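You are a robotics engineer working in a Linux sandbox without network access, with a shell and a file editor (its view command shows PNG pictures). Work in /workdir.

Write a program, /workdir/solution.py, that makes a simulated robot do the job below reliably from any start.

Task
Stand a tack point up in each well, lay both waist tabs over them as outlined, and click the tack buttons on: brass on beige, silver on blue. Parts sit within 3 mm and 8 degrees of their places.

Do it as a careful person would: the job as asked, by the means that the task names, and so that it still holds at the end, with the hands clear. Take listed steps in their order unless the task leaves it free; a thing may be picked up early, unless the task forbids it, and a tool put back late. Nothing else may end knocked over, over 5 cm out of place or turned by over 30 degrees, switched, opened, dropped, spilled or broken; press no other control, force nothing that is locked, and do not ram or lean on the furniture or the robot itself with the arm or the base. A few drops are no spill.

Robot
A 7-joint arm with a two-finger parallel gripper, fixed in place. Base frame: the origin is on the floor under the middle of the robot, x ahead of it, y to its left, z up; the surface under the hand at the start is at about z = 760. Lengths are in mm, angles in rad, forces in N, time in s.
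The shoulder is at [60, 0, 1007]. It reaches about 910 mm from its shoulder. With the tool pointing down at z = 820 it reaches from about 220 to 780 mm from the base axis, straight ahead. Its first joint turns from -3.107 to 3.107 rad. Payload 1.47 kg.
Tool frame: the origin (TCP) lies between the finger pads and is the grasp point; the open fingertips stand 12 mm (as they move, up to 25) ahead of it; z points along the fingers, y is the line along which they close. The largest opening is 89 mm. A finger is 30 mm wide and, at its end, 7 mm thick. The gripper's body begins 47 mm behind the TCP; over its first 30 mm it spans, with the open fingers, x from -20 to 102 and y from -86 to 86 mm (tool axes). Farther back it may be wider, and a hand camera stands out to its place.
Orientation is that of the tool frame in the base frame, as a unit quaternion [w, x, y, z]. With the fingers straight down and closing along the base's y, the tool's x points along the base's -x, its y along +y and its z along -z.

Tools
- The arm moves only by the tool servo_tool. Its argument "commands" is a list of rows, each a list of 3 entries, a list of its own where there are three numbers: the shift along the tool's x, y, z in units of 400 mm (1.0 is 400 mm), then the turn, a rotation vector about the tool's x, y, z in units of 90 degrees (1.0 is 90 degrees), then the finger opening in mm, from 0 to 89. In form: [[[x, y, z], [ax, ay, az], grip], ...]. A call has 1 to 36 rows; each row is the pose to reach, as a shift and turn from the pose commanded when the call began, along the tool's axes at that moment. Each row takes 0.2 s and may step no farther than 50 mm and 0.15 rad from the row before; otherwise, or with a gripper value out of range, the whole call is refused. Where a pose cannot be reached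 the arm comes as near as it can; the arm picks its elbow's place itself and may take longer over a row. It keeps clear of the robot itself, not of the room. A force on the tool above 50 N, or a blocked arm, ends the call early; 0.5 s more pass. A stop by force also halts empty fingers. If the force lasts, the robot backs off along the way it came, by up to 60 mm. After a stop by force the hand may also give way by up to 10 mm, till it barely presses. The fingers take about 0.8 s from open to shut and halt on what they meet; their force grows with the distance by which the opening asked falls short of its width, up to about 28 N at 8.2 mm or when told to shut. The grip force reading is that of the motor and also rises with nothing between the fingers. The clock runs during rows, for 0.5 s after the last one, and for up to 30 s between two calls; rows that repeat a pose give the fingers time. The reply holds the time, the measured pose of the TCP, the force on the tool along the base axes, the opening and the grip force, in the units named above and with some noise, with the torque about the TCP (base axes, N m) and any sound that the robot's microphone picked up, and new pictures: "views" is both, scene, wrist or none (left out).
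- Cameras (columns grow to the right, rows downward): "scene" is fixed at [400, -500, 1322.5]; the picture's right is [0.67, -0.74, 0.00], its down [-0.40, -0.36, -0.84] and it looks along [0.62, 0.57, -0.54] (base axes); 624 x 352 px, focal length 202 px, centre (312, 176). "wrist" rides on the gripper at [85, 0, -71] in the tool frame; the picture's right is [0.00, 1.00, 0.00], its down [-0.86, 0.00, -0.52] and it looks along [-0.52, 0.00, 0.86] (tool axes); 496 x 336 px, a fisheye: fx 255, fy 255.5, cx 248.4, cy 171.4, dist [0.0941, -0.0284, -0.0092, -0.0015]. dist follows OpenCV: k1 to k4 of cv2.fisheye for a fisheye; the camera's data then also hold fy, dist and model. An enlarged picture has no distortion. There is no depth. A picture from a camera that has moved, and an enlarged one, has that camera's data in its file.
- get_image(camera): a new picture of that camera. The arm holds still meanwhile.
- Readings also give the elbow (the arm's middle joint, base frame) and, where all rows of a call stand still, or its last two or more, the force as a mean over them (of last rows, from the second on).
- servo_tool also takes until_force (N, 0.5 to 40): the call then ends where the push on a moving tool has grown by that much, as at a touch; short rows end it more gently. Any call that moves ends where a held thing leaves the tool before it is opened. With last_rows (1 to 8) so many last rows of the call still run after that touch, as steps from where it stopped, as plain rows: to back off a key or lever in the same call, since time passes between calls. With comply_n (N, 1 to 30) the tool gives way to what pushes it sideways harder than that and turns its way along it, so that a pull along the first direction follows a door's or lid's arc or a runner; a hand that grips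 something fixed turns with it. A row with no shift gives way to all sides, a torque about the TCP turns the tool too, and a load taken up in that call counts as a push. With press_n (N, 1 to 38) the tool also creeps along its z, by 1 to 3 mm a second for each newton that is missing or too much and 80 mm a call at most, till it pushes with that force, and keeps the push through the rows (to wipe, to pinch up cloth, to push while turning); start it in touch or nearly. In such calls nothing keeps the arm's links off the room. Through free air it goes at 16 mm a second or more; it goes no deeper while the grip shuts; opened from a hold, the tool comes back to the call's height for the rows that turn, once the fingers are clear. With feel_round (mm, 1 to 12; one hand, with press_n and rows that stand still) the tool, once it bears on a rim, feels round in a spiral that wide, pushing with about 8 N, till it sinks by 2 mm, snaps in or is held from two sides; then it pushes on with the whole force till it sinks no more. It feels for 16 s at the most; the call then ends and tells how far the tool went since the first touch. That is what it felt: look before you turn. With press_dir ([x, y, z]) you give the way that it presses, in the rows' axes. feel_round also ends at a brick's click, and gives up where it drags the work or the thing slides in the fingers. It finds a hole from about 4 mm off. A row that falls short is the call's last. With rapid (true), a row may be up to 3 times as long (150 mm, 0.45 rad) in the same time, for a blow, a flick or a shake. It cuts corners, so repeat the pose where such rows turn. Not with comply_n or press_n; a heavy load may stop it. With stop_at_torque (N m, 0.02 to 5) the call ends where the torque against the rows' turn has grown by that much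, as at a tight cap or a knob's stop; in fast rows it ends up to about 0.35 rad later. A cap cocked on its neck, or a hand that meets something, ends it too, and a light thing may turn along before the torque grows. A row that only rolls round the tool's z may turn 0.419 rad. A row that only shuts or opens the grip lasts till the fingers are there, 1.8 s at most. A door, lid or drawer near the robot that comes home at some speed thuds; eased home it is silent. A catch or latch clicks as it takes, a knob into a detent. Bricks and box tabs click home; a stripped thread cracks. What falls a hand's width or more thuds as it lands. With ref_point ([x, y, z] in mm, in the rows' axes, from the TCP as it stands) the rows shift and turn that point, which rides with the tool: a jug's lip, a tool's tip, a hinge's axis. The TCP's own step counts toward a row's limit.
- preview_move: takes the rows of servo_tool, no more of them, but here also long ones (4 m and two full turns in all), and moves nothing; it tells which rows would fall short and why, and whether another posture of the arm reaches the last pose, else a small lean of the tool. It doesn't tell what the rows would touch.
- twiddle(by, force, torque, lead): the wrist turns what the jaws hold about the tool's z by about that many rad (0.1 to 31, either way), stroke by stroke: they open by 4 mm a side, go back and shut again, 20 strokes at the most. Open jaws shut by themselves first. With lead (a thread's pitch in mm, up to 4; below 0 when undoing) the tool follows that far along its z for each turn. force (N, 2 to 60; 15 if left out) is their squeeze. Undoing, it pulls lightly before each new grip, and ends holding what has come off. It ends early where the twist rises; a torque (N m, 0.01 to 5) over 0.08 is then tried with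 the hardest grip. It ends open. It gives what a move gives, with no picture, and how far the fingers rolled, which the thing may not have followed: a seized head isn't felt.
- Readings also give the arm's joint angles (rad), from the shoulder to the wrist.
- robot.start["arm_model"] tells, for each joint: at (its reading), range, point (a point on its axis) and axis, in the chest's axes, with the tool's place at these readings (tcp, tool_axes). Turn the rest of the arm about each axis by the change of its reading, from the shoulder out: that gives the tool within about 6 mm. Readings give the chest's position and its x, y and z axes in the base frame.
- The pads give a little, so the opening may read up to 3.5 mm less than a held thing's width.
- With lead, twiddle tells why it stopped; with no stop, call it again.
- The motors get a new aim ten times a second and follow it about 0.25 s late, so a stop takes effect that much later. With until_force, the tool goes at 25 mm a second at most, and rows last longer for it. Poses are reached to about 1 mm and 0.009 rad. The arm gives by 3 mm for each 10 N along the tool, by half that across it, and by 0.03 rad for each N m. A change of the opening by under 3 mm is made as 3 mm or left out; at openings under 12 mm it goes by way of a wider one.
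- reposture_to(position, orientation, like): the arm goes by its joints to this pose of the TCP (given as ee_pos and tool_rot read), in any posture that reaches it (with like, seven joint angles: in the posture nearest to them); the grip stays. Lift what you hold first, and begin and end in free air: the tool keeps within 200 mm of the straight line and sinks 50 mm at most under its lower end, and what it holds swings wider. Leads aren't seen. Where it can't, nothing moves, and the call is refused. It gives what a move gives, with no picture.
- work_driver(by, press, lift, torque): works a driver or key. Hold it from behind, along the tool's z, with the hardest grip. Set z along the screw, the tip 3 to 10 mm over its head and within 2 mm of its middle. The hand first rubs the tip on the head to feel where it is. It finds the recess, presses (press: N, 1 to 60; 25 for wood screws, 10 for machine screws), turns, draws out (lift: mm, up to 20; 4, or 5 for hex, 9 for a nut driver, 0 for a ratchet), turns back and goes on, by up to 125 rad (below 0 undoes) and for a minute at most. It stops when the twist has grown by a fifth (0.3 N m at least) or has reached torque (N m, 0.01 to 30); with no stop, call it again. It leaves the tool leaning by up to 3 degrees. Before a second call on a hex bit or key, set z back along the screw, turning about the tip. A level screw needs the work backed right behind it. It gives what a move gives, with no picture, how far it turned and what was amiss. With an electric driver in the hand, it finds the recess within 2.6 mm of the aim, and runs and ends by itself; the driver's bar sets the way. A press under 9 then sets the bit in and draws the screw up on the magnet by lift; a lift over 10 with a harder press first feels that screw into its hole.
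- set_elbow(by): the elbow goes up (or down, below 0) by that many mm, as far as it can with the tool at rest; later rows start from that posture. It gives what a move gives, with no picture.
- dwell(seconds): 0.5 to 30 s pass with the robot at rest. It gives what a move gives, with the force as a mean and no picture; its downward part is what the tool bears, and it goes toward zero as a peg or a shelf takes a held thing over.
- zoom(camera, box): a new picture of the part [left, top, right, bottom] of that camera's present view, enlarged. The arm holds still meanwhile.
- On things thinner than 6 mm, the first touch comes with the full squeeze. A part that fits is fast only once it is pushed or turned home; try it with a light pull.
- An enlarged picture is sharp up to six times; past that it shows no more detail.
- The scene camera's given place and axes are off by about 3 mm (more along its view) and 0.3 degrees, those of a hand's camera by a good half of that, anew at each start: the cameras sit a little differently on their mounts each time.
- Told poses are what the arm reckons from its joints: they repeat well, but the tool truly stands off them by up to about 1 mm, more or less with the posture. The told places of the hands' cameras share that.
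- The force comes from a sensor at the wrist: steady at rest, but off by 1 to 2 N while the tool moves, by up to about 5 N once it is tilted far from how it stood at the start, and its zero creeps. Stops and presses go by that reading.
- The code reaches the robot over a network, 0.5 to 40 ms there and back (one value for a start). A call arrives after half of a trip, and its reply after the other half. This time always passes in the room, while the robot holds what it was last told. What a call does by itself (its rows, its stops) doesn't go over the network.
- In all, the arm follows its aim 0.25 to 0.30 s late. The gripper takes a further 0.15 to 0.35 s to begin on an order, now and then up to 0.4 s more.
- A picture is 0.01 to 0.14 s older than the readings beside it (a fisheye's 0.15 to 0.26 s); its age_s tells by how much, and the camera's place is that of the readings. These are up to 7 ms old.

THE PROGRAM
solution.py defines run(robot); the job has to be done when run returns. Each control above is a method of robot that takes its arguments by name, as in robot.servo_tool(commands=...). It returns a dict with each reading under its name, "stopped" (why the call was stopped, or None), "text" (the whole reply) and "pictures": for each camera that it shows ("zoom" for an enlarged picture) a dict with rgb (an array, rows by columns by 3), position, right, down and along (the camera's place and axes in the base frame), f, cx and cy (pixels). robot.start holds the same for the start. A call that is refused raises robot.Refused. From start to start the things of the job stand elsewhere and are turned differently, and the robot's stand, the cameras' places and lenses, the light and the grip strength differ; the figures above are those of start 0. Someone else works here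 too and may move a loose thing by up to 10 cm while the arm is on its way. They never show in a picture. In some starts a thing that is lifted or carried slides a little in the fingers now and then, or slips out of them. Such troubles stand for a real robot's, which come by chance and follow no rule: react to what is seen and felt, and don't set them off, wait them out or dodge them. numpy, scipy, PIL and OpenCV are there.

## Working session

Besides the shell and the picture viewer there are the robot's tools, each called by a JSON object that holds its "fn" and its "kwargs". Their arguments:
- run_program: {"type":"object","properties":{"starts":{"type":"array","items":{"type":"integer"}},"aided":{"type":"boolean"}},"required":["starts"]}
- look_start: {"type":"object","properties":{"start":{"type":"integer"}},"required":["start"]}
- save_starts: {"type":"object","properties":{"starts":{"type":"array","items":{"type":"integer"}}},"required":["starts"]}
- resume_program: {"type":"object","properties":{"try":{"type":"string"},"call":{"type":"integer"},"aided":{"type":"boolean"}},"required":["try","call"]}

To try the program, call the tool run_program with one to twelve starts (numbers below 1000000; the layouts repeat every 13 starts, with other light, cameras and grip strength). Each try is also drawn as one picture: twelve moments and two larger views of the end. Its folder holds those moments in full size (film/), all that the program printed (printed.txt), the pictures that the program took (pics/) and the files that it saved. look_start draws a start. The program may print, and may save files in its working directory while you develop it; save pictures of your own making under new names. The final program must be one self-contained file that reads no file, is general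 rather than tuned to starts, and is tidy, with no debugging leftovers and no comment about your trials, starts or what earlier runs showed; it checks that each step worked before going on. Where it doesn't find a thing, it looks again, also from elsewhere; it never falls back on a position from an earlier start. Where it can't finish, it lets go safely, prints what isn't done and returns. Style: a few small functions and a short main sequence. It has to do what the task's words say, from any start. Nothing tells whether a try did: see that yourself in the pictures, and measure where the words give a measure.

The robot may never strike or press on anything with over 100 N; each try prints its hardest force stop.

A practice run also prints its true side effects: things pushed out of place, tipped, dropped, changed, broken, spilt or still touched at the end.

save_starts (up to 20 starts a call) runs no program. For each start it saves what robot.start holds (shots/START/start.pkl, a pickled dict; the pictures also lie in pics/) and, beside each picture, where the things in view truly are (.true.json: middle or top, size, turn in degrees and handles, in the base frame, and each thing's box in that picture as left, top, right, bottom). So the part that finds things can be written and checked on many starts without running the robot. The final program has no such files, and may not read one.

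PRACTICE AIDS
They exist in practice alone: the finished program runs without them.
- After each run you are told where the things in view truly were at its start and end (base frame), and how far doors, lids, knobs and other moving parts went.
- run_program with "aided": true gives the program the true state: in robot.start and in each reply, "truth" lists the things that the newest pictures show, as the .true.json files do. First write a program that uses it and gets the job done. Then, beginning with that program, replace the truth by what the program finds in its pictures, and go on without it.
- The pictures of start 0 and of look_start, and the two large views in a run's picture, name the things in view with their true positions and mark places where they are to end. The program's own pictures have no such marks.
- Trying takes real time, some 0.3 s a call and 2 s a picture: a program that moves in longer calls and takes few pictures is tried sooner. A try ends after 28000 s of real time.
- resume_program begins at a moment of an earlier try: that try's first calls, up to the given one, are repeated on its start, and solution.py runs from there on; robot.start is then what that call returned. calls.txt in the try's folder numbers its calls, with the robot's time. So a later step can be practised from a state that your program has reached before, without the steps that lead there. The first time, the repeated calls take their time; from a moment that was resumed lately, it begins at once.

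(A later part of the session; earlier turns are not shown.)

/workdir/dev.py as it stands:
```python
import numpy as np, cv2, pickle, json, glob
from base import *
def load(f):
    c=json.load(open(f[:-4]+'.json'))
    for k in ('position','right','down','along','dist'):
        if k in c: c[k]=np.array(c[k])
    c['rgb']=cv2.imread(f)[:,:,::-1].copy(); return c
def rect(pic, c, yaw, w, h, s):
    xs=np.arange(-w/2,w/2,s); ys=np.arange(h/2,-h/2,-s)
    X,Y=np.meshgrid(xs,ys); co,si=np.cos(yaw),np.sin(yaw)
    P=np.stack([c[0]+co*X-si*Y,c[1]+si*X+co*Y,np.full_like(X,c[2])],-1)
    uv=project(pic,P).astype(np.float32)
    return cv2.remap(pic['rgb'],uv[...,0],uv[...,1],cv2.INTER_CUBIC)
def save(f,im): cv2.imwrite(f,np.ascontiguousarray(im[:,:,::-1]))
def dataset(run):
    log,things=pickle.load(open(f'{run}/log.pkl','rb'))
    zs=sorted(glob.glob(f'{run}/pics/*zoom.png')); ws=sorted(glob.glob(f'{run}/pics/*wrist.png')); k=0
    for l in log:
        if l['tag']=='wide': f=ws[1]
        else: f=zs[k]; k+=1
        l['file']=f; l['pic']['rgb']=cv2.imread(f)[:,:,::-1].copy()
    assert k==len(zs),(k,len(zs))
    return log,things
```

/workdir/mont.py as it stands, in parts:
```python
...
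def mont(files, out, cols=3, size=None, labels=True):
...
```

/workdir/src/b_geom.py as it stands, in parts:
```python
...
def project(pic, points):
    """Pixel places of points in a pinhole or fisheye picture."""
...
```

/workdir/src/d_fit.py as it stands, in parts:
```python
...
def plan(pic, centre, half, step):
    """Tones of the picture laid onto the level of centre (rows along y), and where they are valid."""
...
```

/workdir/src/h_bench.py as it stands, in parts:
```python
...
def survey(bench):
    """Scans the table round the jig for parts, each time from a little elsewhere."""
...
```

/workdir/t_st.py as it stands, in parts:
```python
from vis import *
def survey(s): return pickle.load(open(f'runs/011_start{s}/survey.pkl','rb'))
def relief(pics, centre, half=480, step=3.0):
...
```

```bash
cd /workdir; cat src/f_arm.py src/g_jig.py src/h_bench.py xcommon.py
```

```text
# ---------------------------------------------------------------- the arm and its camera

SHOULDER = np.array([60.0, 0.0, 1007.0])
STRAIGHT_DOWN = 0.54  # the pitch at which the camera looks straight down


def attitude(yaw, pitch=0.0):
    """Tool axes with the camera looking toward yaw. At pitch 0 the fingers point straight down."""
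    c, s = np.cos(yaw), np.sin(yaw)
    return np.array([[-c, -s, 0], [-s, c, 0], [0, 0, -1.0]]) @ turn([0, pitch, 0])


def roll(p, R):
    """About what the last joint reads at this pose."""
    return wrap(bearing(p - SHOULDER) - bearing(R[:, 1]) - np.pi / 2)


def reachable(p, R, margin=0.0):
    wrist = p - 247 * R[:, 2] - SHOULDER
    along = wrist @ R[:, 2]
    stretch = np.hypot(along, np.sqrt(wrist @ wrist - along ** 2) - 76)
    return stretch < 640 - margin and np.hypot(*wrist[:2]) > 170 and abs(roll(p, R)) < 2.75


def fingertips(opening):
    """How far the fingertips stand ahead of the TCP."""
    return np.sqrt(55 ** 2 - (opening / 2 - 9) ** 2) - 30


class Arm:
    def __init__(self, robot):
        self.robot, self.grip, self.clicks = robot, 89.0, 0
        self.note(robot.start)
        pic = robot.start["pictures"]["wrist"]
        self.lens = {key: pic[key] for key in ("f", "fy", "cx", "cy", "dist")}
        self.camera_axes = self.R.T @ np.c_[pic["right"], pic["down"], pic["along"]]
        self.mount = self.told_mount = np.r_[(pic["position"] - self.p) @ self.R @ self.camera_axes, 0, 0, 0]

    def note(self, reply, aim=None):
        """Takes in a reply; aim is the pose that was commanded, kept as long as the tool is really there."""
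        self.reply = reply
        self.clicks += any(line.startswith("heard") and ("snap" in line or "click" in line) for line in reply["text"].splitlines())
        self.p = np.array(reply["ee_pos"], float)
        self.R = Rotation.from_quat(np.roll(reply["tool_rot"], -1)).as_matrix()
        self.arrived = aim is not None and not reply["stopped"] and np.linalg.norm(aim[0] - self.p) < 3 and np.abs(aim[1] - self.R).max() < 0.025
        self.aim = aim if self.arrived else (self.p, self.R)
        return self.arrived

    def move(self, p=None, R=None, grip=None, step=40.0, hold=2, **options):
        """Goes straight to a pose and tells whether it got there."""
        here, axes = self.aim
        p, R = here if p is None else p, axes if R is None else R
        self.grip = self.grip if grip is None else float(grip)
        shift, swing = (p - here) @ axes, Rotation.from_matrix(axes.T @ R).as_rotvec()
        count = int(np.clip(np.ceil(max(np.linalg.norm(shift) / step, np.linalg.norm(swing) / 0.12)), 1, 36 - hold))
        shares = np.minimum(np.arange(1, count + hold + 1) / count, 1)
        rows = [[list(s * shift / 400), list(s * swing / (np.pi / 2)), self.grip] for s in shares]
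        return self.note(self.robot.servo_tool(commands=rows, **options), (p, R))

    def travel(self, p, R):
        """Goes through free air to a pose, ending with the elbow up."""
        like = [bearing(p - SHOULDER), 0.4, 0.0, 1.7, 0.0, 1.2, roll(p, R)]
        quaternion = np.roll(Rotation.from_matrix(R).as_quat(), 1)
        try:
            stopped = self.robot.reposture_to(position=list(p), orientation=list(quaternion), like=like)["stopped"]
        except self.robot.Refused:
            return False
        return self.note(self.robot.dwell(seconds=1.0), None if stopped else (p, R))

    def face(self, point, distance, pitch=STRAIGHT_DOWN, swing=0.0, tip=0.0):
        """Aims the camera at the point from that distance. It looks toward the base, or is swung from there
        about the vertical, or tipped to one side; the pitch gives way where the arm wouldn't reach."""
        inward = bearing(SHOULDER - point)
        for change in sorted(np.arange(-0.5, 0.85, 0.1), key=abs):
            R = turn(tip * heading(inward)) @ attitude(inward + swing, pitch + change)
            p = point - R @ self.camera_axes @ (self.mount[:3] + distance * UP)
            if pitch + change > -0.01 and reachable(p, R) and self.travel(p, R):
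                return True
        return False

    def look(self, point, half):
        """An enlarged picture of what lies within half of the point."""
        A = self.R @ self.camera_axes
        camera = mounted(dict(self.lens, tcp=self.p, told=A), self.mount)
        u, v = project(camera, point)
        size = max(half * camera["f"] / np.linalg.norm(point - camera["position"]), 42)
        u, v = np.clip(u, size, 496 - size), np.clip(v, min(size, 168), max(336 - size, 168))
        box = np.clip([u - size, v - size, u + size, v + size], 0, [496, 336, 496, 336])
        return self.picture(self.robot.zoom(camera="wrist", box=[int(b) for b in box]), "zoom")

    def glance(self):
        """The camera's whole view."""
        return self.picture(self.robot.get_image(camera="wrist"), "wrist")

    def picture(self, reply, name):
        pic = reply["pictures"][name]
        told = np.c_[pic["right"], pic["down"], pic["along"]]
        return mounted(dict(pic, tcp=pic["position"] - told @ self.told_mount[:3], told=told), self.mount)


def mounted(pic, mount):
    """The picture's camera data for a camera that sits on the hand as mount says (place, turn)."""
    A = pic["told"] @ turn(mount[3:])
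    return dict(pic, position=pic["tcp"] + A @ mount[:3], right=A[:, 0], down=A[:, 1], along=A[:, 2])

# ---------------------------------------------------------------- the jig

class Unfinished(Exception):
    """The job can't be carried on."""


def match_flat(model, pic, centre, yaws, span, step):
    """The best match (score, pose) of a level model."""
    return search(model, [pic], centre, [(yaw, 0, 0) for yaw in yaws], span, step)[0]


def spot_jig(arm):
    """Looks round from high up for the jig's outlines."""
    arm.move(np.r_[arm.p[:2], max(arm.p[2], HIGH)])
    start = bearing(arm.p)
    for swing in (0.3, -0.3, 0.9, -0.9, 1.5, -1.5, 0.0, 0.6):
        point = 580 * heading(start + swing) + (TABLE + JIG_HEIGHT) * UP
        if arm.face(point, 480):
            score, pose = match_flat(JIG, arm.glance(), point, np.arange(0, 2 * np.pi, 0.05), 300, 1.6)
            if score > 0.68:
                return pose
    raise Unfinished("the jig was not found")


def fit_jig(pic, pose):
    """The jig's pose near the given one, in an uncalibrated picture."""
    _, pose = match_flat(JIG, pic, pose[:3], pose[3] + np.linspace(-0.05, 0.05, 9), 10, 0.6)
    return refine(JIG, pose, [pic], (2, 1.5, 1, 0.6, 0.6))


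def calibrate(arm):
    """Finds the jig, and the camera's true place on the hand from views of it and a touch."""
    for _ in range(3):
        pose = spot_jig(arm)
        pics = [arm.look(pose[:3], 115) for swing, pitch, distance in ((0, 0.5, 330), (2.1, 0, 220), (0, 0, 200), (-2.1, 0, 220))
                if arm.face(pose[:3], distance, pitch, swing)]
        fits = [fit_jig(pic, pose) for pic in pics]
        if len(fits) < 3 or min(quality for quality, _ in fits) < 0.5:
            continue
        edges = [nearest_edges(JIG, fit, pic, 0.6) for (_, fit), pic in zip(fits, pics)]

        def errors(x, top=None):
            seen = [misfit(JIG, np.r_[x[6:], 0, 0], mounted(pic, x[:6]), e) for pic, e in zip(pics, edges)]
            return np.concatenate(seen + [(x[:6] - arm.told_mount) / np.repeat([4, 0.01], 3), [0 if top is None else 10 * (x[8] - top)]])

        result = least_squares(errors, np.r_[arm.mount, fits[0][1][:4]], x_scale="jac")
        top = touch(arm, result.x[6:9]) if result.fun.std() < 0.3 else None
        if top is not None:
            result = least_squares(errors, result.x, x_scale="jac", args=(top,))
            log('cal', result.x[:3] - arm.told_mount[:3], np.degrees(result.x[3:6]), result.x[6:], result.fun.std(), top)
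            arm.mount = result.x[:6]
            return np.r_[result.x[6:], 0, 0]
    raise Unfinished("the views of the jig do not agree")


def touch(arm, point):
    """The level at which the shut fingers feel a surface near the point, or None."""
    p = point + fingertips(0) * UP
    arm.move(grip=0)
    arm.travel(p + 50 * UP, attitude(bearing(SHOULDER - p)))
    arm.move(p + 6 * UP, until_force=3)
    level = None if arm.move(p - 5 * UP, step=0.7, until_force=2) else arm.p[2] - fingertips(0)
    arm.move(p + 50 * UP, grip=89)
    return level if level is not None and abs(level - point[2]) < 3 else None

# ---------------------------------------------------------------- finding things on the table

class Bench:
    """What is known of the work place: the jig's pose, and where loose parts may lie."""

    def __init__(self, arm):
        self.arm, self.jig = arm, calibrate(arm)
        self.sightings, self.refuted, self.surveys = [], [], 0

    def at(self, x, y, z=0.0):
        """A point given in the jig's axes."""
        return self.jig[:3] + turn(self.jig[3] * UP) @ [x, y, z]

    def distance(self, points):
        """How far points are from the jig's middle, seen from above."""
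        return np.linalg.norm((points - self.jig[:3])[..., :2], axis=-1)

    def forget(self, place):
        self.sightings = [s for s in self.sightings if np.linalg.norm((s[2] - place)[:2]) > 10]


def jig_stayed(bench):
    """Fits the jig in the present view and tells whether it is still there. If not, it is found anew."""
    arm, known = bench.arm, bench.jig
    pic = arm.look(known[:3], 115)
    score, pose = match_flat(JIG, pic, known[:3], known[3] + np.linspace(-0.04, 0.04, 7), 9, 0.6)
    quality, pose = refine(JIG, pose, [pic], (1, 0.6, 0.6), free=[0, 1, 3])
    log("jig", round(score, 2), round(quality, 2), pose[:2] - known[:2], np.degrees(pose[3] - known[3]).round(2))
    stayed = score > 0.3 and np.linalg.norm(pose[:2] - known[:2]) < 2.5 and abs(pose[3] - known[3]) < 0.025
    if not stayed:
        pose = spot_jig(arm)
        pose = fit_jig(arm.look(pose[:3], 115), pose)[1]
    bench.jig = np.r_[pose[:2], known[2], pose[3], 0, 0]
    return stayed


def survey(bench):
    """Scans the table round the jig for parts, each time from a little elsewhere."""
    arm = bench.arm
    outward = heading(bearing(bench.jig[:3] - SHOULDER))
    along = np.cross(UP, outward)
    middle = np.r_[bench.jig[:2], TABLE + 7] + 25 * (bench.surveys % 3) * heading(2.4 * bench.surveys)
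    bench.sightings, bench.surveys = [], bench.surveys + 1
    arm.move(arm.aim[0] + 40 * UP, grip=89)
    arm.face(middle, 480)
    for i, j in ((-1, 0), (-1, -1), (1, -1), (1, 0), (1, 1), (-1, 1)):
        centre = middle + 120 * i * outward + 240 * j * along
        if arm.face(centre, 480, pitch=0.4):
            bench.sightings += sightings(arm.look(centre, 175), centre, 180)
    for x, y in product(WELLS, ROWS.values()):
        bench.forget(bench.at(x, y))
    log("survey", [(k.name, np.array(sorted([s[0] for s in bench.sightings if s[1] is k])[::-1][:12])) for k in (COPPER, BRASS, SILVER)])


def views(bench, point, half):
    """Pictures of the point from up to three sides, the last from above. The hand keeps to the jig's side."""
    arm = bench.arm
    distance = 240 if bench.distance(point) < 130 else 350
    side = np.copysign(1, np.cross(point - SHOULDER, point - bench.jig[:3])[2])
    slant = 0.5 if np.linalg.norm((point - SHOULDER)[:2]) > 580 else -0.5
    arm.move(grip=89)
    return [arm.look(point, half) for pitch, tip in ((slant, 0), (0, -0.55 * side), (0, 0))
            if arm.face(point, distance, STRAIGHT_DOWN + pitch, tip=tip)]


def examine(bench, point, span=8.0):
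    """The part that lies near the point, or None."""
    pics = views(bench, point, 40)
    return identify(pics, point, span) if len(pics) > 1 else None


def find_part(bench, kind):
    """Examines the most promising places till one holds a part of this kind; surveys again where they don't."""
    for attempt in range(5):
        if attempt or not bench.sightings:
            survey(bench)
        if attempt == 3:
            bench.refuted = []
        for _ in range(4 + 4 * attempt):
            hopes = [s for s in bench.sightings if s[1] is kind and all(np.linalg.norm((s[2] - p)[:2]) > 8 for p in bench.refuted)]
            if not hopes:
                break
            promise, _, place = max(hopes, key=lambda s: s[0])
            log("try", kind.name, round(promise, 2))
            part = examine(bench, place)
            bench.forget(place)
            if part is None:
                bench.refuted.append(place)
                if promise > 0.75 and attempt == 0:
                    break
            elif part.kind is kind:
                return part
            else:
                bench.sightings.append((1.0, part.kind, part.pose[:3]))
    raise Unfinished(f"no loose {kind.name} was found")


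def find_tab(bench, name):
    """The pose of the tab of this colour."""
    arm = bench.arm
    arm.move(arm.aim[0] + 40 * UP, grip=89)
    for shift in (0, 150, -150, 60, -60):
        centre = bench.jig[:3] + shift * heading(bearing(bench.jig[:3]) + np.pi / 2)
        if arm.face(centre, 480, pitch=0.4):
            pic = arm.glance()
            found = peaks(TAB, pic, centre, [(yaw, 0, 0) for yaw in np.arange(0, 2 * np.pi, 0.05)], 330, 1.4, 0.45)
            found = [f for f in found if np.linalg.norm(colour_at(pic, f[1][:3], 10) - TAB_COLOURS[name]) < 0.3]
            log("tabs", name, [(round(f[0], 2), f[1][:2]) for f in found])
            for _, guess in sorted(found, key=lambda f: -f[0])[:2]:
                pose = examine_tab(bench, guess)
                if pose is not None:
                    return pose
    raise Unfinished(f"the {name} tab was not found")


def examine_tab(bench, guess):
    """The exact pose of a tab that lies about as guessed, or None."""
    pics = views(bench, guess[:3], 100)
    if len(pics) < 2:
        return None
    attitudes = [(guess[3] + yaw, 0, 0) for yaw in np.linspace(-0.06, 0.06, 9)]
    score, pose = search(TAB, pics, guess[:3], attitudes, 10, 0.8, np.arange(TABLE + 3, TABLE + 32, 1.5) - guess[2])[0]
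    quality, pose = refine(TAB, pose, pics, (3, 2, 1.5, 1, 0.6))
    log("tab", round(score, 2), round(quality, 2), pose[:3], np.degrees(pose[3:]), truth(pose[:3]))
    return pose if quality > 0.5 else None

import pickle
np.set_printoptions(suppress=True, precision=2, linewidth=200)
TRUTH = {}
def spy(robot):
    for name in ('servo_tool', 'reposture_to', 'zoom', 'get_image', 'dwell'):
        def wrapf(f, name):
            def g(**kw):
                r = f(**kw)
                if r.get('truth'): TRUTH['last'] = r['truth']
                return r
            return g
        setattr(robot, name, wrapf(getattr(robot, name), name))
def say(a, tag):
    r = a.reply
    print(tag, 't', r['t'], a.p, 'F', r['force'], 'open', r['opening'], r['finger_force'], r['stopped'] or '', [l for l in r['text'].split('\n') if 'sound' in l.lower()])
def near_truth(P, r=12):
    return [(t['name'], t['centre'], t['tilt']) for t in TRUTH['last'] if np.linalg.norm(np.array(t['centre']) - P) < r]
def sphere(step):
    out = []
    for tilt in np.arange(0, np.pi + 0.01, step):
        n = max(1, round(2 * np.pi * np.sin(tilt) / step))
        out += [tilt * heading(2 * np.pi * k / n)[:2] for k in range(n)]
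    return out
```

```bash
cd /workdir; ls; ls runs; ls v | tail -30
```

```text
__pycache__
ba.py
base.py
build.sh
cal.pkl
det.pkl
dev.py
exp1.py
exp2.py
exp3.py
exp4.py
exp5.py
exp6.py
exp7.py
exp8.py
id.pkl
mont.py
pics
runs
shots
show_truth.py
solution.py
src
start0
t_cal.py
t_det.py
t_det2.py
t_det3.py
t_geo.py
t_id.py
t_id2.py
t_prof.py
t_st.py
t_well.py
v
vis.py
xcommon.py
002_start1
003_start0
004_start0
005_start0
005_start3
006_start13
006_start14
006_start15
006_start16
006_start17
006_start18
006_start19
006_start20
006_start21
006_start22
006_start23
006_start24
007_start0
008_start0
009_start0
010_start0
011_start26
011_start27
011_start28
011_start29
011_start30
011_start32
011_start35
011_start37
011_start38
a.png
b.png
s.png
w.png
```

View /workdir/start0/pics/000_scene.png

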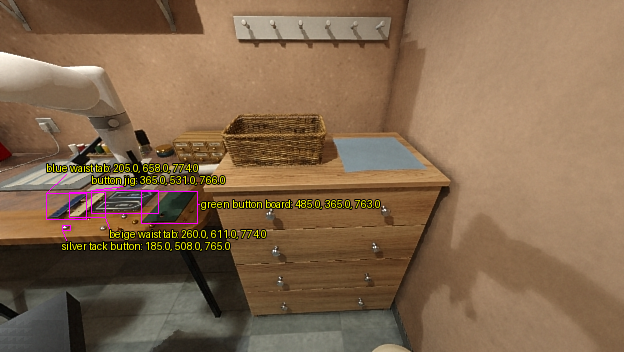

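View /workdir/start0/pics/000_wrist.png

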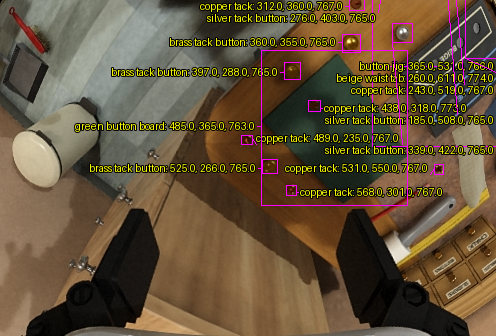

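```bash
cd /workdir; cat exp6.py; echo ------; cat exp7.py; echo -----; cat exp8.py; cat vis.py; cat mont.py
```

```text
def best_yaw(P, yaws):
    return min(yaws, key=lambda y: abs(roll(P, attitude(y))))
def run(robot):
    spy(robot); a = Arm(robot); T = robot.start['truth']
    jig = calibrate(a, np.r_[[t for t in T if t['name'] == 'button jig'][0]['centre'][:2], 773]); jig[2] = 773
    JR = turn(jig[3] * UP); a.move(grip=22)
    def find(M, t):
        P = np.array(t['centre']); yaw = bearing(P - SHOULDER) + np.pi; pics = []
        for dy in (1.2, 0):
            R = attitude(yaw + dy); a.travel(P + 85 * UP, R); pics.append(a.look(P, 20))
        sc, pose = search(M, pics, P, [(0, 0)], 6, 0.3, heights=(-1, 0, 1))[0]
        return refine(M, pose, pics, (1, 0.7, 0.4), free=[0, 1, 2])[1], R
    tacks = [t for t in T if t['name'] == 'copper tack' and t['tilt'] == 0]
    for t, (wx, wy) in zip(tacks, [(-52, -34), (-12, -34), (42, -34)]):
        pose, R = find(TACK, t)
        G = np.r_[pose[:2], t['foot_top_z'][0] + 5.5 + 24.5] - 10 * R[:, 0]
        a.move(G + 15 * UP); a.move(G, until_force=4); a.move(grip=0)
        held = (pose[:3] - a.p) @ a.R; a.move(G + 60 * UP)
        W = jig[:3] + JR @ [wx, wy, -3 + 7.5]
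        R = attitude(best_yaw(W, [jig[3] + np.pi / 2, jig[3] - np.pi / 2])); held[1] = 0; G = W - R @ held
        a.travel(G + 50 * UP, R); a.move(G + 7 * UP, R); print('err', a.p - G)
        a.move(G - 3 * UP, R, step=1, until_force=3); print('in', a.p - G)
        a.move(grip=22); a.move(G + 60 * UP); a.look(W, 20); print(W, near_truth(W))
    t = [t for t in T if t['name'] == 'beige waist tab'][0]; P = np.r_[t['centre'][:2], 776]; ty = np.radians(t['yaw'])
    flip = min((0, np.pi), key=lambda f: max(abs(roll(P, attitude(ty + f))), abs(roll(jig[:3], attitude(jig[3] + f)))))
    R = attitude(ty + flip); a.move(grip=52); a.travel(P + 120 * UP, R); pic = a.look(P, 100)
    sc, pose = search(TAB, [pic], P, [(ty + d, 0, 0) for d in np.radians(np.arange(-3, 3.1, 1))], 8, 0.6)[0]
    q, pose = refine(TAB, pose, [pic], (1.5, 1, 0.6), free=[0, 1, 3]); print('tab', sc, q, pose)
    R = attitude(pose[3] + flip); G = pose[:3] + heading(pose[3]) * -3.5 + UP * (-4 - 1.5 + 24.0)
    a.move(G + 20 * UP, R); a.move(G, until_force=4); say(a, 'down'); a.move(grip=28); say(a, 'shut')
    held = (pose[:3] - a.p) @ a.R; a.move(G + 60 * UP); say(a, 'lift'); pic = a.look(a.p + a.R @ held, 100)
    q, p2 = refine(TAB, np.r_[a.p + a.R @ held, pose[3], 0, 0], [pic], (2, 1.5, 1, 0.6)); print('in hand', q, (p2[:3] - a.p) @ a.R, held, np.degrees(p2[3:] - pose[3:]))
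    W = jig[:3] + JR @ [0, -34, 4]; R = attitude(jig[3] + flip); held[1] = 0; G = W - R @ held
    a.travel(G + 50 * UP, R); a.look(W, 100); a.move(G + 15 * UP); print('err', a.p - G)
    a.move(G - 1 * UP, step=1, until_force=3); say(a, 'on'); print(a.p - G); a.look(W, 100)
    a.move(grip=48); a.move(G + 80 * UP); a.look(W, 100); print(W, near_truth(W, 6))
    a.move(grip=34)
    buttons = [t for t in T if t['name'] == 'brass tack button']
    for k, (t, wx) in enumerate(zip(buttons, (-52, -12, 42))):
        pose, R = find(BUTTON, t)
        G = np.r_[pose[:2], t['foot_top_z'][0] + 3.5 + 25] - (0, 8, 4)[k] * R[:, 0]
        a.move(G + 15 * UP); a.move(G, until_force=4); a.move(grip=0); say(a, 'shut')
        pose[2] = t['foot_top_z'][0] + 5.5
        held = (pose[:3] - a.p) @ a.R; a.move(G + 60 * UP); a.look(a.p + a.R @ held, 20)
        W = jig[:3] + JR @ [wx, -34, 4 + 5.5]
        R = attitude(best_yaw(W, [jig[3] + np.pi / 2, jig[3] - np.pi / 2])); held[1] = 0; G = W - R @ held
        a.travel(G + 50 * UP, R); a.move(G + 12 * UP, R); print('err', a.p - G); a.look(W, 20)
        a.move(G - 3 * UP, R, step=1, until_force=3); say(a, 'on'); print(a.p - G); a.look(W, 20); print(W, near_truth(W))
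        if k == 0:
            a.move(G - 12 * UP, R, step=1, until_force=38); say(a, 'press'); print(a.p - G, a.reply['text']); a.look(W, 20)
        a.move(grip=30); a.move(G + 40 * UP); a.look(W, 20); print(near_truth(W))
        if k:
            G = W + (5.5 + 24.3) * UP
            a.move(G + 12 * UP, R, grip=0); a.move(G - 3 * UP, R, step=1, until_force=2); print('touch', a.p - G)
            for _ in range(8):
                a.move(a.aim[0] - 1.5 * UP, step=1); say(a, 'p'); print(a.p - G, a.reply.get('sound'))
            a.move(G + 40 * UP, grip=34); a.look(W, 20); print(near_truth(W))
------
import time
def run(robot):
    spy(robot); a = Arm(robot); T = robot.start['truth']
    J = np.r_[[t for t in T if t['name'] == 'button jig'][0]['centre'][:2], 773]; az = bearing(J - SHOULDER)
    a.move(np.r_[a.p[:2], 1130]); a.face(J, 460)
    for psi, pitch, d, how in [(-180, 25, 330, 0), (-60, 0, 220, 0), (-180, 0, 200, 0), (-180, 0, 200, 1), (-180, 0, 200, 1)]:
        if how: a.move(a.p + [20, 10, 10])
        else: a.face(J, d, az + np.radians(psi), np.radians(pitch))
        P, G = [], []
        for k in range(12):
            pic = robot.zoom(camera='wrist', box=[150, 0, 346, 196])['pictures']['zoom']
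            P.append(project(pic, J)); G.append((pic['position'], cv2.cvtColor(pic['rgb'], cv2.COLOR_RGB2GRAY).astype(np.float32)))
            time.sleep(0.25)
        S = [cv2.findTransformECC(G[-1][1], g, np.eye(2, 3, dtype=np.float32), cv2.MOTION_EUCLIDEAN)[1] @ np.r_[P[-1], 1] - P[-1] for _, g in G]
        k = d / pic['f']
        print(psi, how); print('told', np.array([np.linalg.norm(p - G[-1][0]) for p, _ in G]))
        print('pred', np.linalg.norm(np.array(P) - P[-1], axis=1) * k); print('err ', np.linalg.norm(np.array(S) - (np.array(P) - P[-1]), axis=1) * k)
-----
def run(robot):
    spy(robot); a = Arm(robot); jig = calibrate(a); log = []; things = {}
    out = unit((jig[:3] - SHOULDER) * [1, 1, 0]); side = np.cross(UP, out)
    a.face(jig[:3], 480)
    for i, j in ((-1, -1), (-1, 0), (-1, 1), (1, 1), (1, 0), (1, -1)):
        P = jig[:3] + 130 * i * out + 260 * j * side - 7 * UP
        ok = a.face(P, 480, pitch=0.4)
        w = a.glance(); z = a.look(P, 170)
        for t in TRUTH['last']: things[(t['name'], tuple(t['centre']))] = t
        log.append(dict(P=P, ok=ok, wide=w, zoom=z, p=a.p, R=a.R, q=a.reply['joint angles']))
    print([l['ok'] for l in log], [round(l['p'][2]) for l in log])
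    pickle.dump(dict(jig=jig, mount=a.mount, log=log, things=list(things.values())), open('survey.pkl', 'wb'))
import glob as _g
for _f in sorted(_g.glob('/workdir/src/[a-e]_*.py')): exec(compile(open(_f).read(),_f,'exec'))
import pickle, json, glob, time, sys
from dev import dataset, load, save, rect
from mont import mont
np.set_printoptions(suppress=True,precision=2,linewidth=170)
def overlay(model,pose,pic,half=16,size=240,col=(0,255,0)):
    P=pose[:3]; u,v=project(pic,P); k=half*pic['f']/((P-pic['position'])@pic['along']); s=k/(size/2)
    im=cv2.warpAffine(pic['rgb'],np.array([[s,0,u-k],[0,s,v-k]]),(size,size),flags=cv2.INTER_CUBIC|cv2.WARP_INVERSE_MAP)[:,:,::-1].copy()
    if model is not None:
        p,t,seen=model(pose,pic['position'])
        for q in (project(pic,p[seen])-[u-k,v-k])/s:
            x,y=int(round(q[0])),int(round(q[1]))
            if 0<=x<size and 0<=y<size: im[y,x]=col
    return im
import sys, cv2, numpy as np
def mont(files, out, cols=3, size=None, labels=True):
    ims=[]
    for f in files:
        im=cv2.imread(f) if isinstance(f,str) else f
        if size: 
            k=size/max(im.shape[:2]); im=cv2.resize(im,None,fx=k,fy=k,interpolation=cv2.INTER_AREA if k<1 else cv2.INTER_CUBIC)
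        im=im.copy()
        if labels and isinstance(f,str): cv2.putText(im,f.split('/')[-1][:-4],(3,12),0,0.4,(0,255,255),1)
        ims.append(im)
    H=max(i.shape[0] for i in ims); W=max(i.shape[1] for i in ims)
    rows=(len(ims)+cols-1)//cols
    g=np.zeros((rows*H,cols*W,3),np.uint8)
    for k,im in enumerate(ims):
        g[k//cols*H:k//cols*H+im.shape[0],k%cols*W:k%cols*W+im.shape[1]]=im
    cv2.imwrite(out,g)
if __name__=='__main__':
    mont(sys.argv[4:],sys.argv[1],int(sys.argv[2]),int(sys.argv[3]) or None)
```

```bash
cd /workdir; ls shots/0 shots/0/pics; python3 - <<'E'
import json,glob
for f in glob.glob('shots/0/pics/*wrist.true.json'):
    d=json.load(open(f))
    print(type(d), str(d)[:1500])
E
cat runs/010_start0/printed.txt | head -60; ls runs/010_start0
```

```text
shots/0:
pics
start.pkl

shots/0/pics:
000_scene.json
000_scene.png
000_scene.true.json
000_wrist.json
000_wrist.png
000_wrist.true.json
<class 'dict'> {'time_s': 0.0, 'things': [{'name': 'button jig', 'centre': [365.0, 531.0, 766.0], 'size': [180.0, 128.0, 13.0], 'yaw': -45.0, 'tilt': 0, 'foot_top_z': [760.0, 773.0], 'box': [372, -41, 519, 146]}, {'name': 'beige waist tab', 'centre': [260.0, 611.0, 774.0], 'size': [153.0, 36.0, 4.0], 'yaw': 50.0, 'tilt': 0, 'foot_top_z': [772.0, 776.0], 'box': [465, -50, 529, 58]}, {'name': 'copper tack', 'centre': [438.0, 318.0, 773.0], 'size': [14.0, 14.0, 15.0], 'yaw': -125.0, 'tilt': 0, 'foot_top_z': [766.0, 781.0], 'box': [308, 100, 320, 111]}, {'name': 'copper tack', 'centre': [312.0, 360.0, 767.0], 'size': [14.0, 14.0, 15.0], 'yaw': -88.0, 'tilt': 0, 'foot_top_z': [760.0, 775.0], 'box': [349, -4, 364, 10]}, {'name': 'copper tack', 'centre': [568.0, 301.0, 767.0], 'size': [14.0, 14.0, 15.0], 'yaw': -33.0, 'tilt': 0, 'foot_top_z': [760.0, 775.0],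 'box': [286, 185, 296, 195]}, {'name': 'blue waist tab', 'centre': [205.0, 658.0, 774.0], 'size': [153.0, 36.0, 4.0], 'yaw': 50.0, 'tilt': 0, 'foot_top_z': [772.0, 776.0]}, {'name': 'copper tack', 'centre': [489.0, 235.0, 767.0], 'size': [14.0, 14.0, 15.0], 'yaw': -47.0, 'tilt': 0, 'foot_top_z': [760.0, 775.0], 'box': [241, 135, 252, 144]}, {'name': 'copper tack', 'centre': [243.0, 519.0, 767.0], 'size': [14.0, 14.0, 15.0], 'yaw': -32.0, 'tilt': 0, 'foot_top_z': [760.0, 775.0], 'box': [455, -27, 473, -9]}, {'name': 'copper tack', 'centre': [531.0, 550.0, 767.0], 'size': [14.0, 14.0, 15.0], 'yaw': -83.0, 'tilt': 0, 'foot_top_z': [760.0, 775.0],
-180 0
told [0.81 0.33 0.14 0.1  0.14 0.   0.   0.   0.   0.   0.   0.  ]
pred [0.87 0.16 0.09 0.06 0.09 0.05 0.   0.   0.03 0.   0.03 0.  ]
err  [1.94 0.56 0.06 0.07 0.09 0.01 0.03 0.03 0.   0.01 0.02 0.  ]
-60 0
told [0.46 0.14 0.14 0.14 0.1  0.   0.17 0.1  0.17 0.1  0.17 0.  ]
pred [0.34 0.09 0.15 0.17 0.09 0.   0.12 0.05 0.12 0.05 0.12 0.  ]
err  [0.4  0.09 0.11 0.07 0.03 0.02 0.07 0.06 0.09 0.04 0.07 0.  ]
-180 0
told [0.41 0.1  0.1  0.1  0.1  0.   0.   0.   0.   0.   0.   0.  ]
pred [0.13 0.05 0.01 0.04 0.04 0.   0.01 0.   0.01 0.   0.01 0.  ]
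err  [0.11 0.13 0.03 0.03 0.05 0.01 0.04 0.01 0.04 0.01 0.03 0.  ]
-180 1
told [0.24 0.1  0.1  0.1  0.1  0.1  0.1  0.   0.14 0.1  0.   0.  ]
pred [0.12 0.05 0.05 0.05 0.06 0.05 0.08 0.   0.05 0.05 0.   0.  ]
err  [0.13 0.14 0.04 0.02 0.05 0.05 0.06 0.01 0.02 0.06 0.02 0.  ]
-180 1
told [0.1  0.   0.14 0.14 0.1  0.   0.   0.1  0.1  0.1  0.   0.  ]
pred [0.03 0.01 0.11 0.1  0.04 0.01 0.   0.07 0.08 0.07 0.01 0.  ]
err  [0.05 0.03 0.09 0.07 0.02 0.02 0.   0.06 0.06 0.07 0.02 0.  ]
calls.txt
film
film.png
pics
printed.txt
solution.py
```

```bash
cd /workdir; cat > t_lay.py <<'E'
from vis import *
ims=[]
for s in (26,27,29,32,35,37):
    d=pickle.load(open(f'runs/011_start{s}/survey.pkl','rb'))
    jig=d['jig']; 
    S=np.arange(-400,400,1.6); x,y=np.meshgrid(S,-S)
    P=np.dstack([x+jig[0],y+jig[1],0*x+763]); out=np.zeros(x.shape+(3,),np.uint8); best=np.full(x.shape,1e9)
    for l in d['log']:
        pic=l['wide']; uv=project(pic,P).astype(np.float32)
        im=cv2.remap(pic['rgb'],uv,None,cv2.INTER_LINEAR); dist=np.linalg.norm(P-l['P'],axis=2)
        m=dist<best; out[m]=im[m]; best[m]=dist[m]
    out=out[:,:,::-1].copy(); cv2.putText(out,f'{s} jig {jig[:2].round()}',(3,14),0,0.5,(0,255,255),1); ims.append(out)
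mont(ims,'v/a.png',3)
E
python3 t_lay.py
```

```text
(no output)
```

View /workdir/v/a.png

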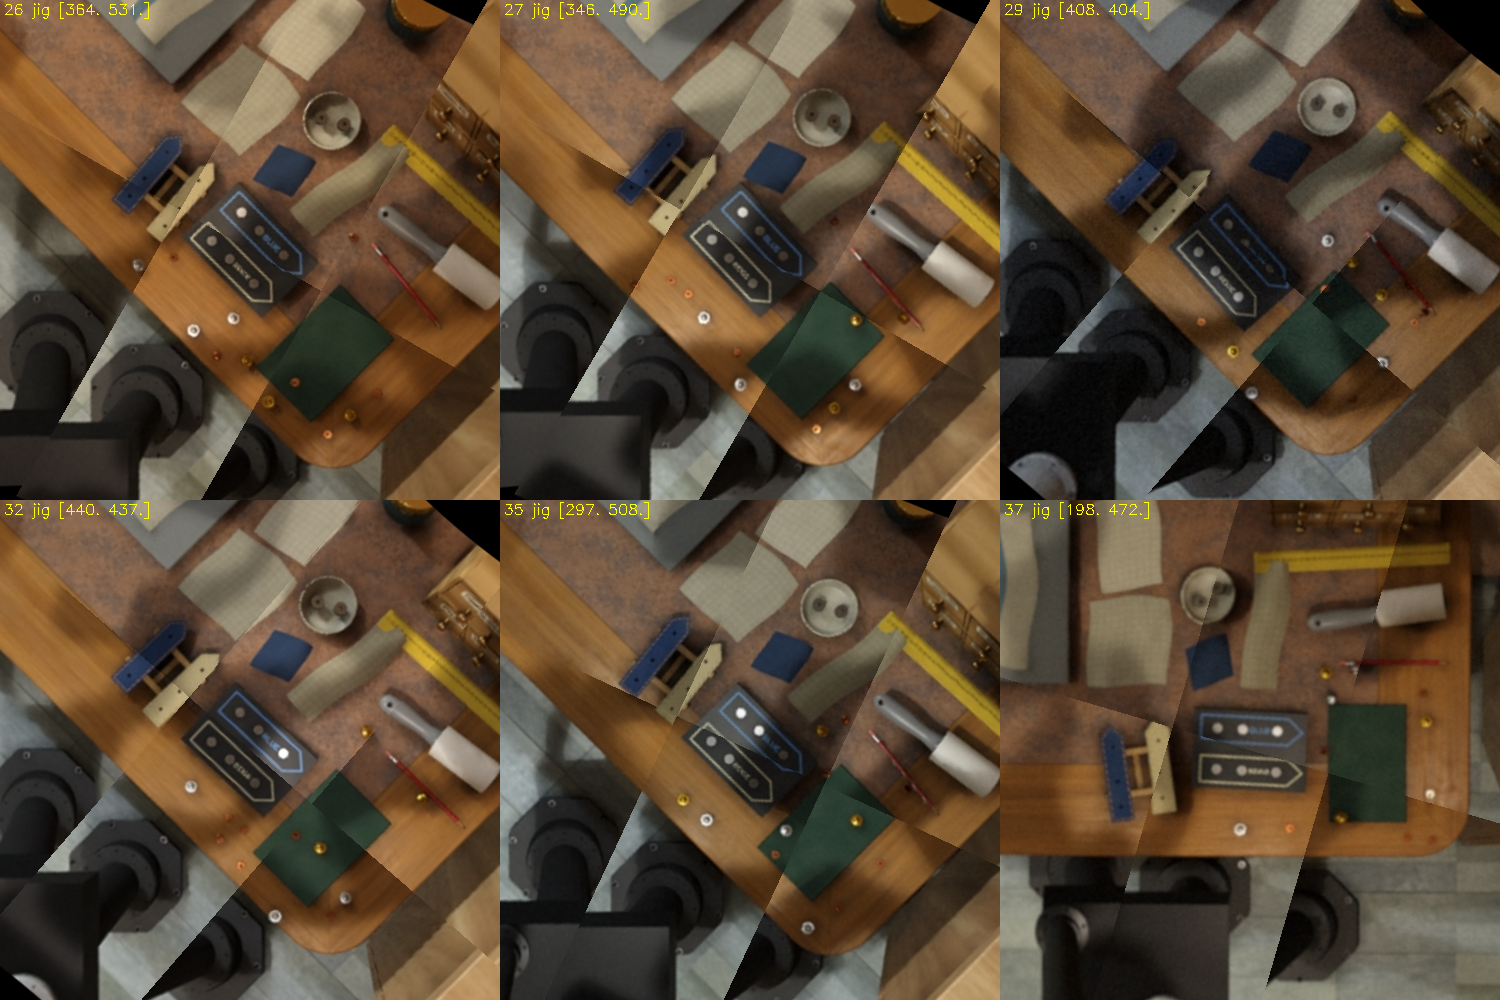

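```bash
cd /workdir; ls runs/011_start26/pics | head -8; head -12 runs/011_start26/calls.txt; cat > t_clut.py <<'E'
from vis import *
ims=[]
for s,k in ((26,1),(27,3),(29,3),(32,0),(35,2),(37,1),(37,0),(38,1)):
    d=pickle.load(open(f'runs/011_start{s}/survey.pkl','rb'))
    l=d['log'][k]; pic=l['zoom']
    tone,valid=plan(pic,l['P'],150,1.0)
    slope=np.linalg.norm([ndimage.gaussian_filter(tone,(1.3,1.3,0),order=o) for o in ((0,1,0),(1,0,0))],axis=(0,3))
    c=np.clip(slope/0.06-0.5,0,1)
    S=np.arange(-150,151.); x,y=np.meshgrid(S,S); uv=project(pic,l['P']+np.dstack([x,y,0*x])).astype(np.float32)
    im=cv2.remap(pic['rgb'],uv,None,cv2.INTER_LINEAR)[:,:,::-1]
    ims+= [im, np.dstack([(c*255).astype(np.uint8)]*3)]
mont(ims,'v/a.png',4)
E
python3 t_clut.py
```

```text
000_scene.json
000_scene.png
000_wrist.json
000_wrist.png
005_wrist.json
005_wrist.png
008_wrist.json
008_wrist.png
1 1.6 s servo_tool
2 4.0 s reposture_to
3 5.6 s dwell
4 5.6 s get_image
5 8.4 s reposture_to
6 9.9 s dwell
7 10.0 s get_image
8 12.6 s reposture_to
9 14.1 s dwell
10 14.1 s zoom
11 17.1 s reposture_to
12 18.6 s dwell
```

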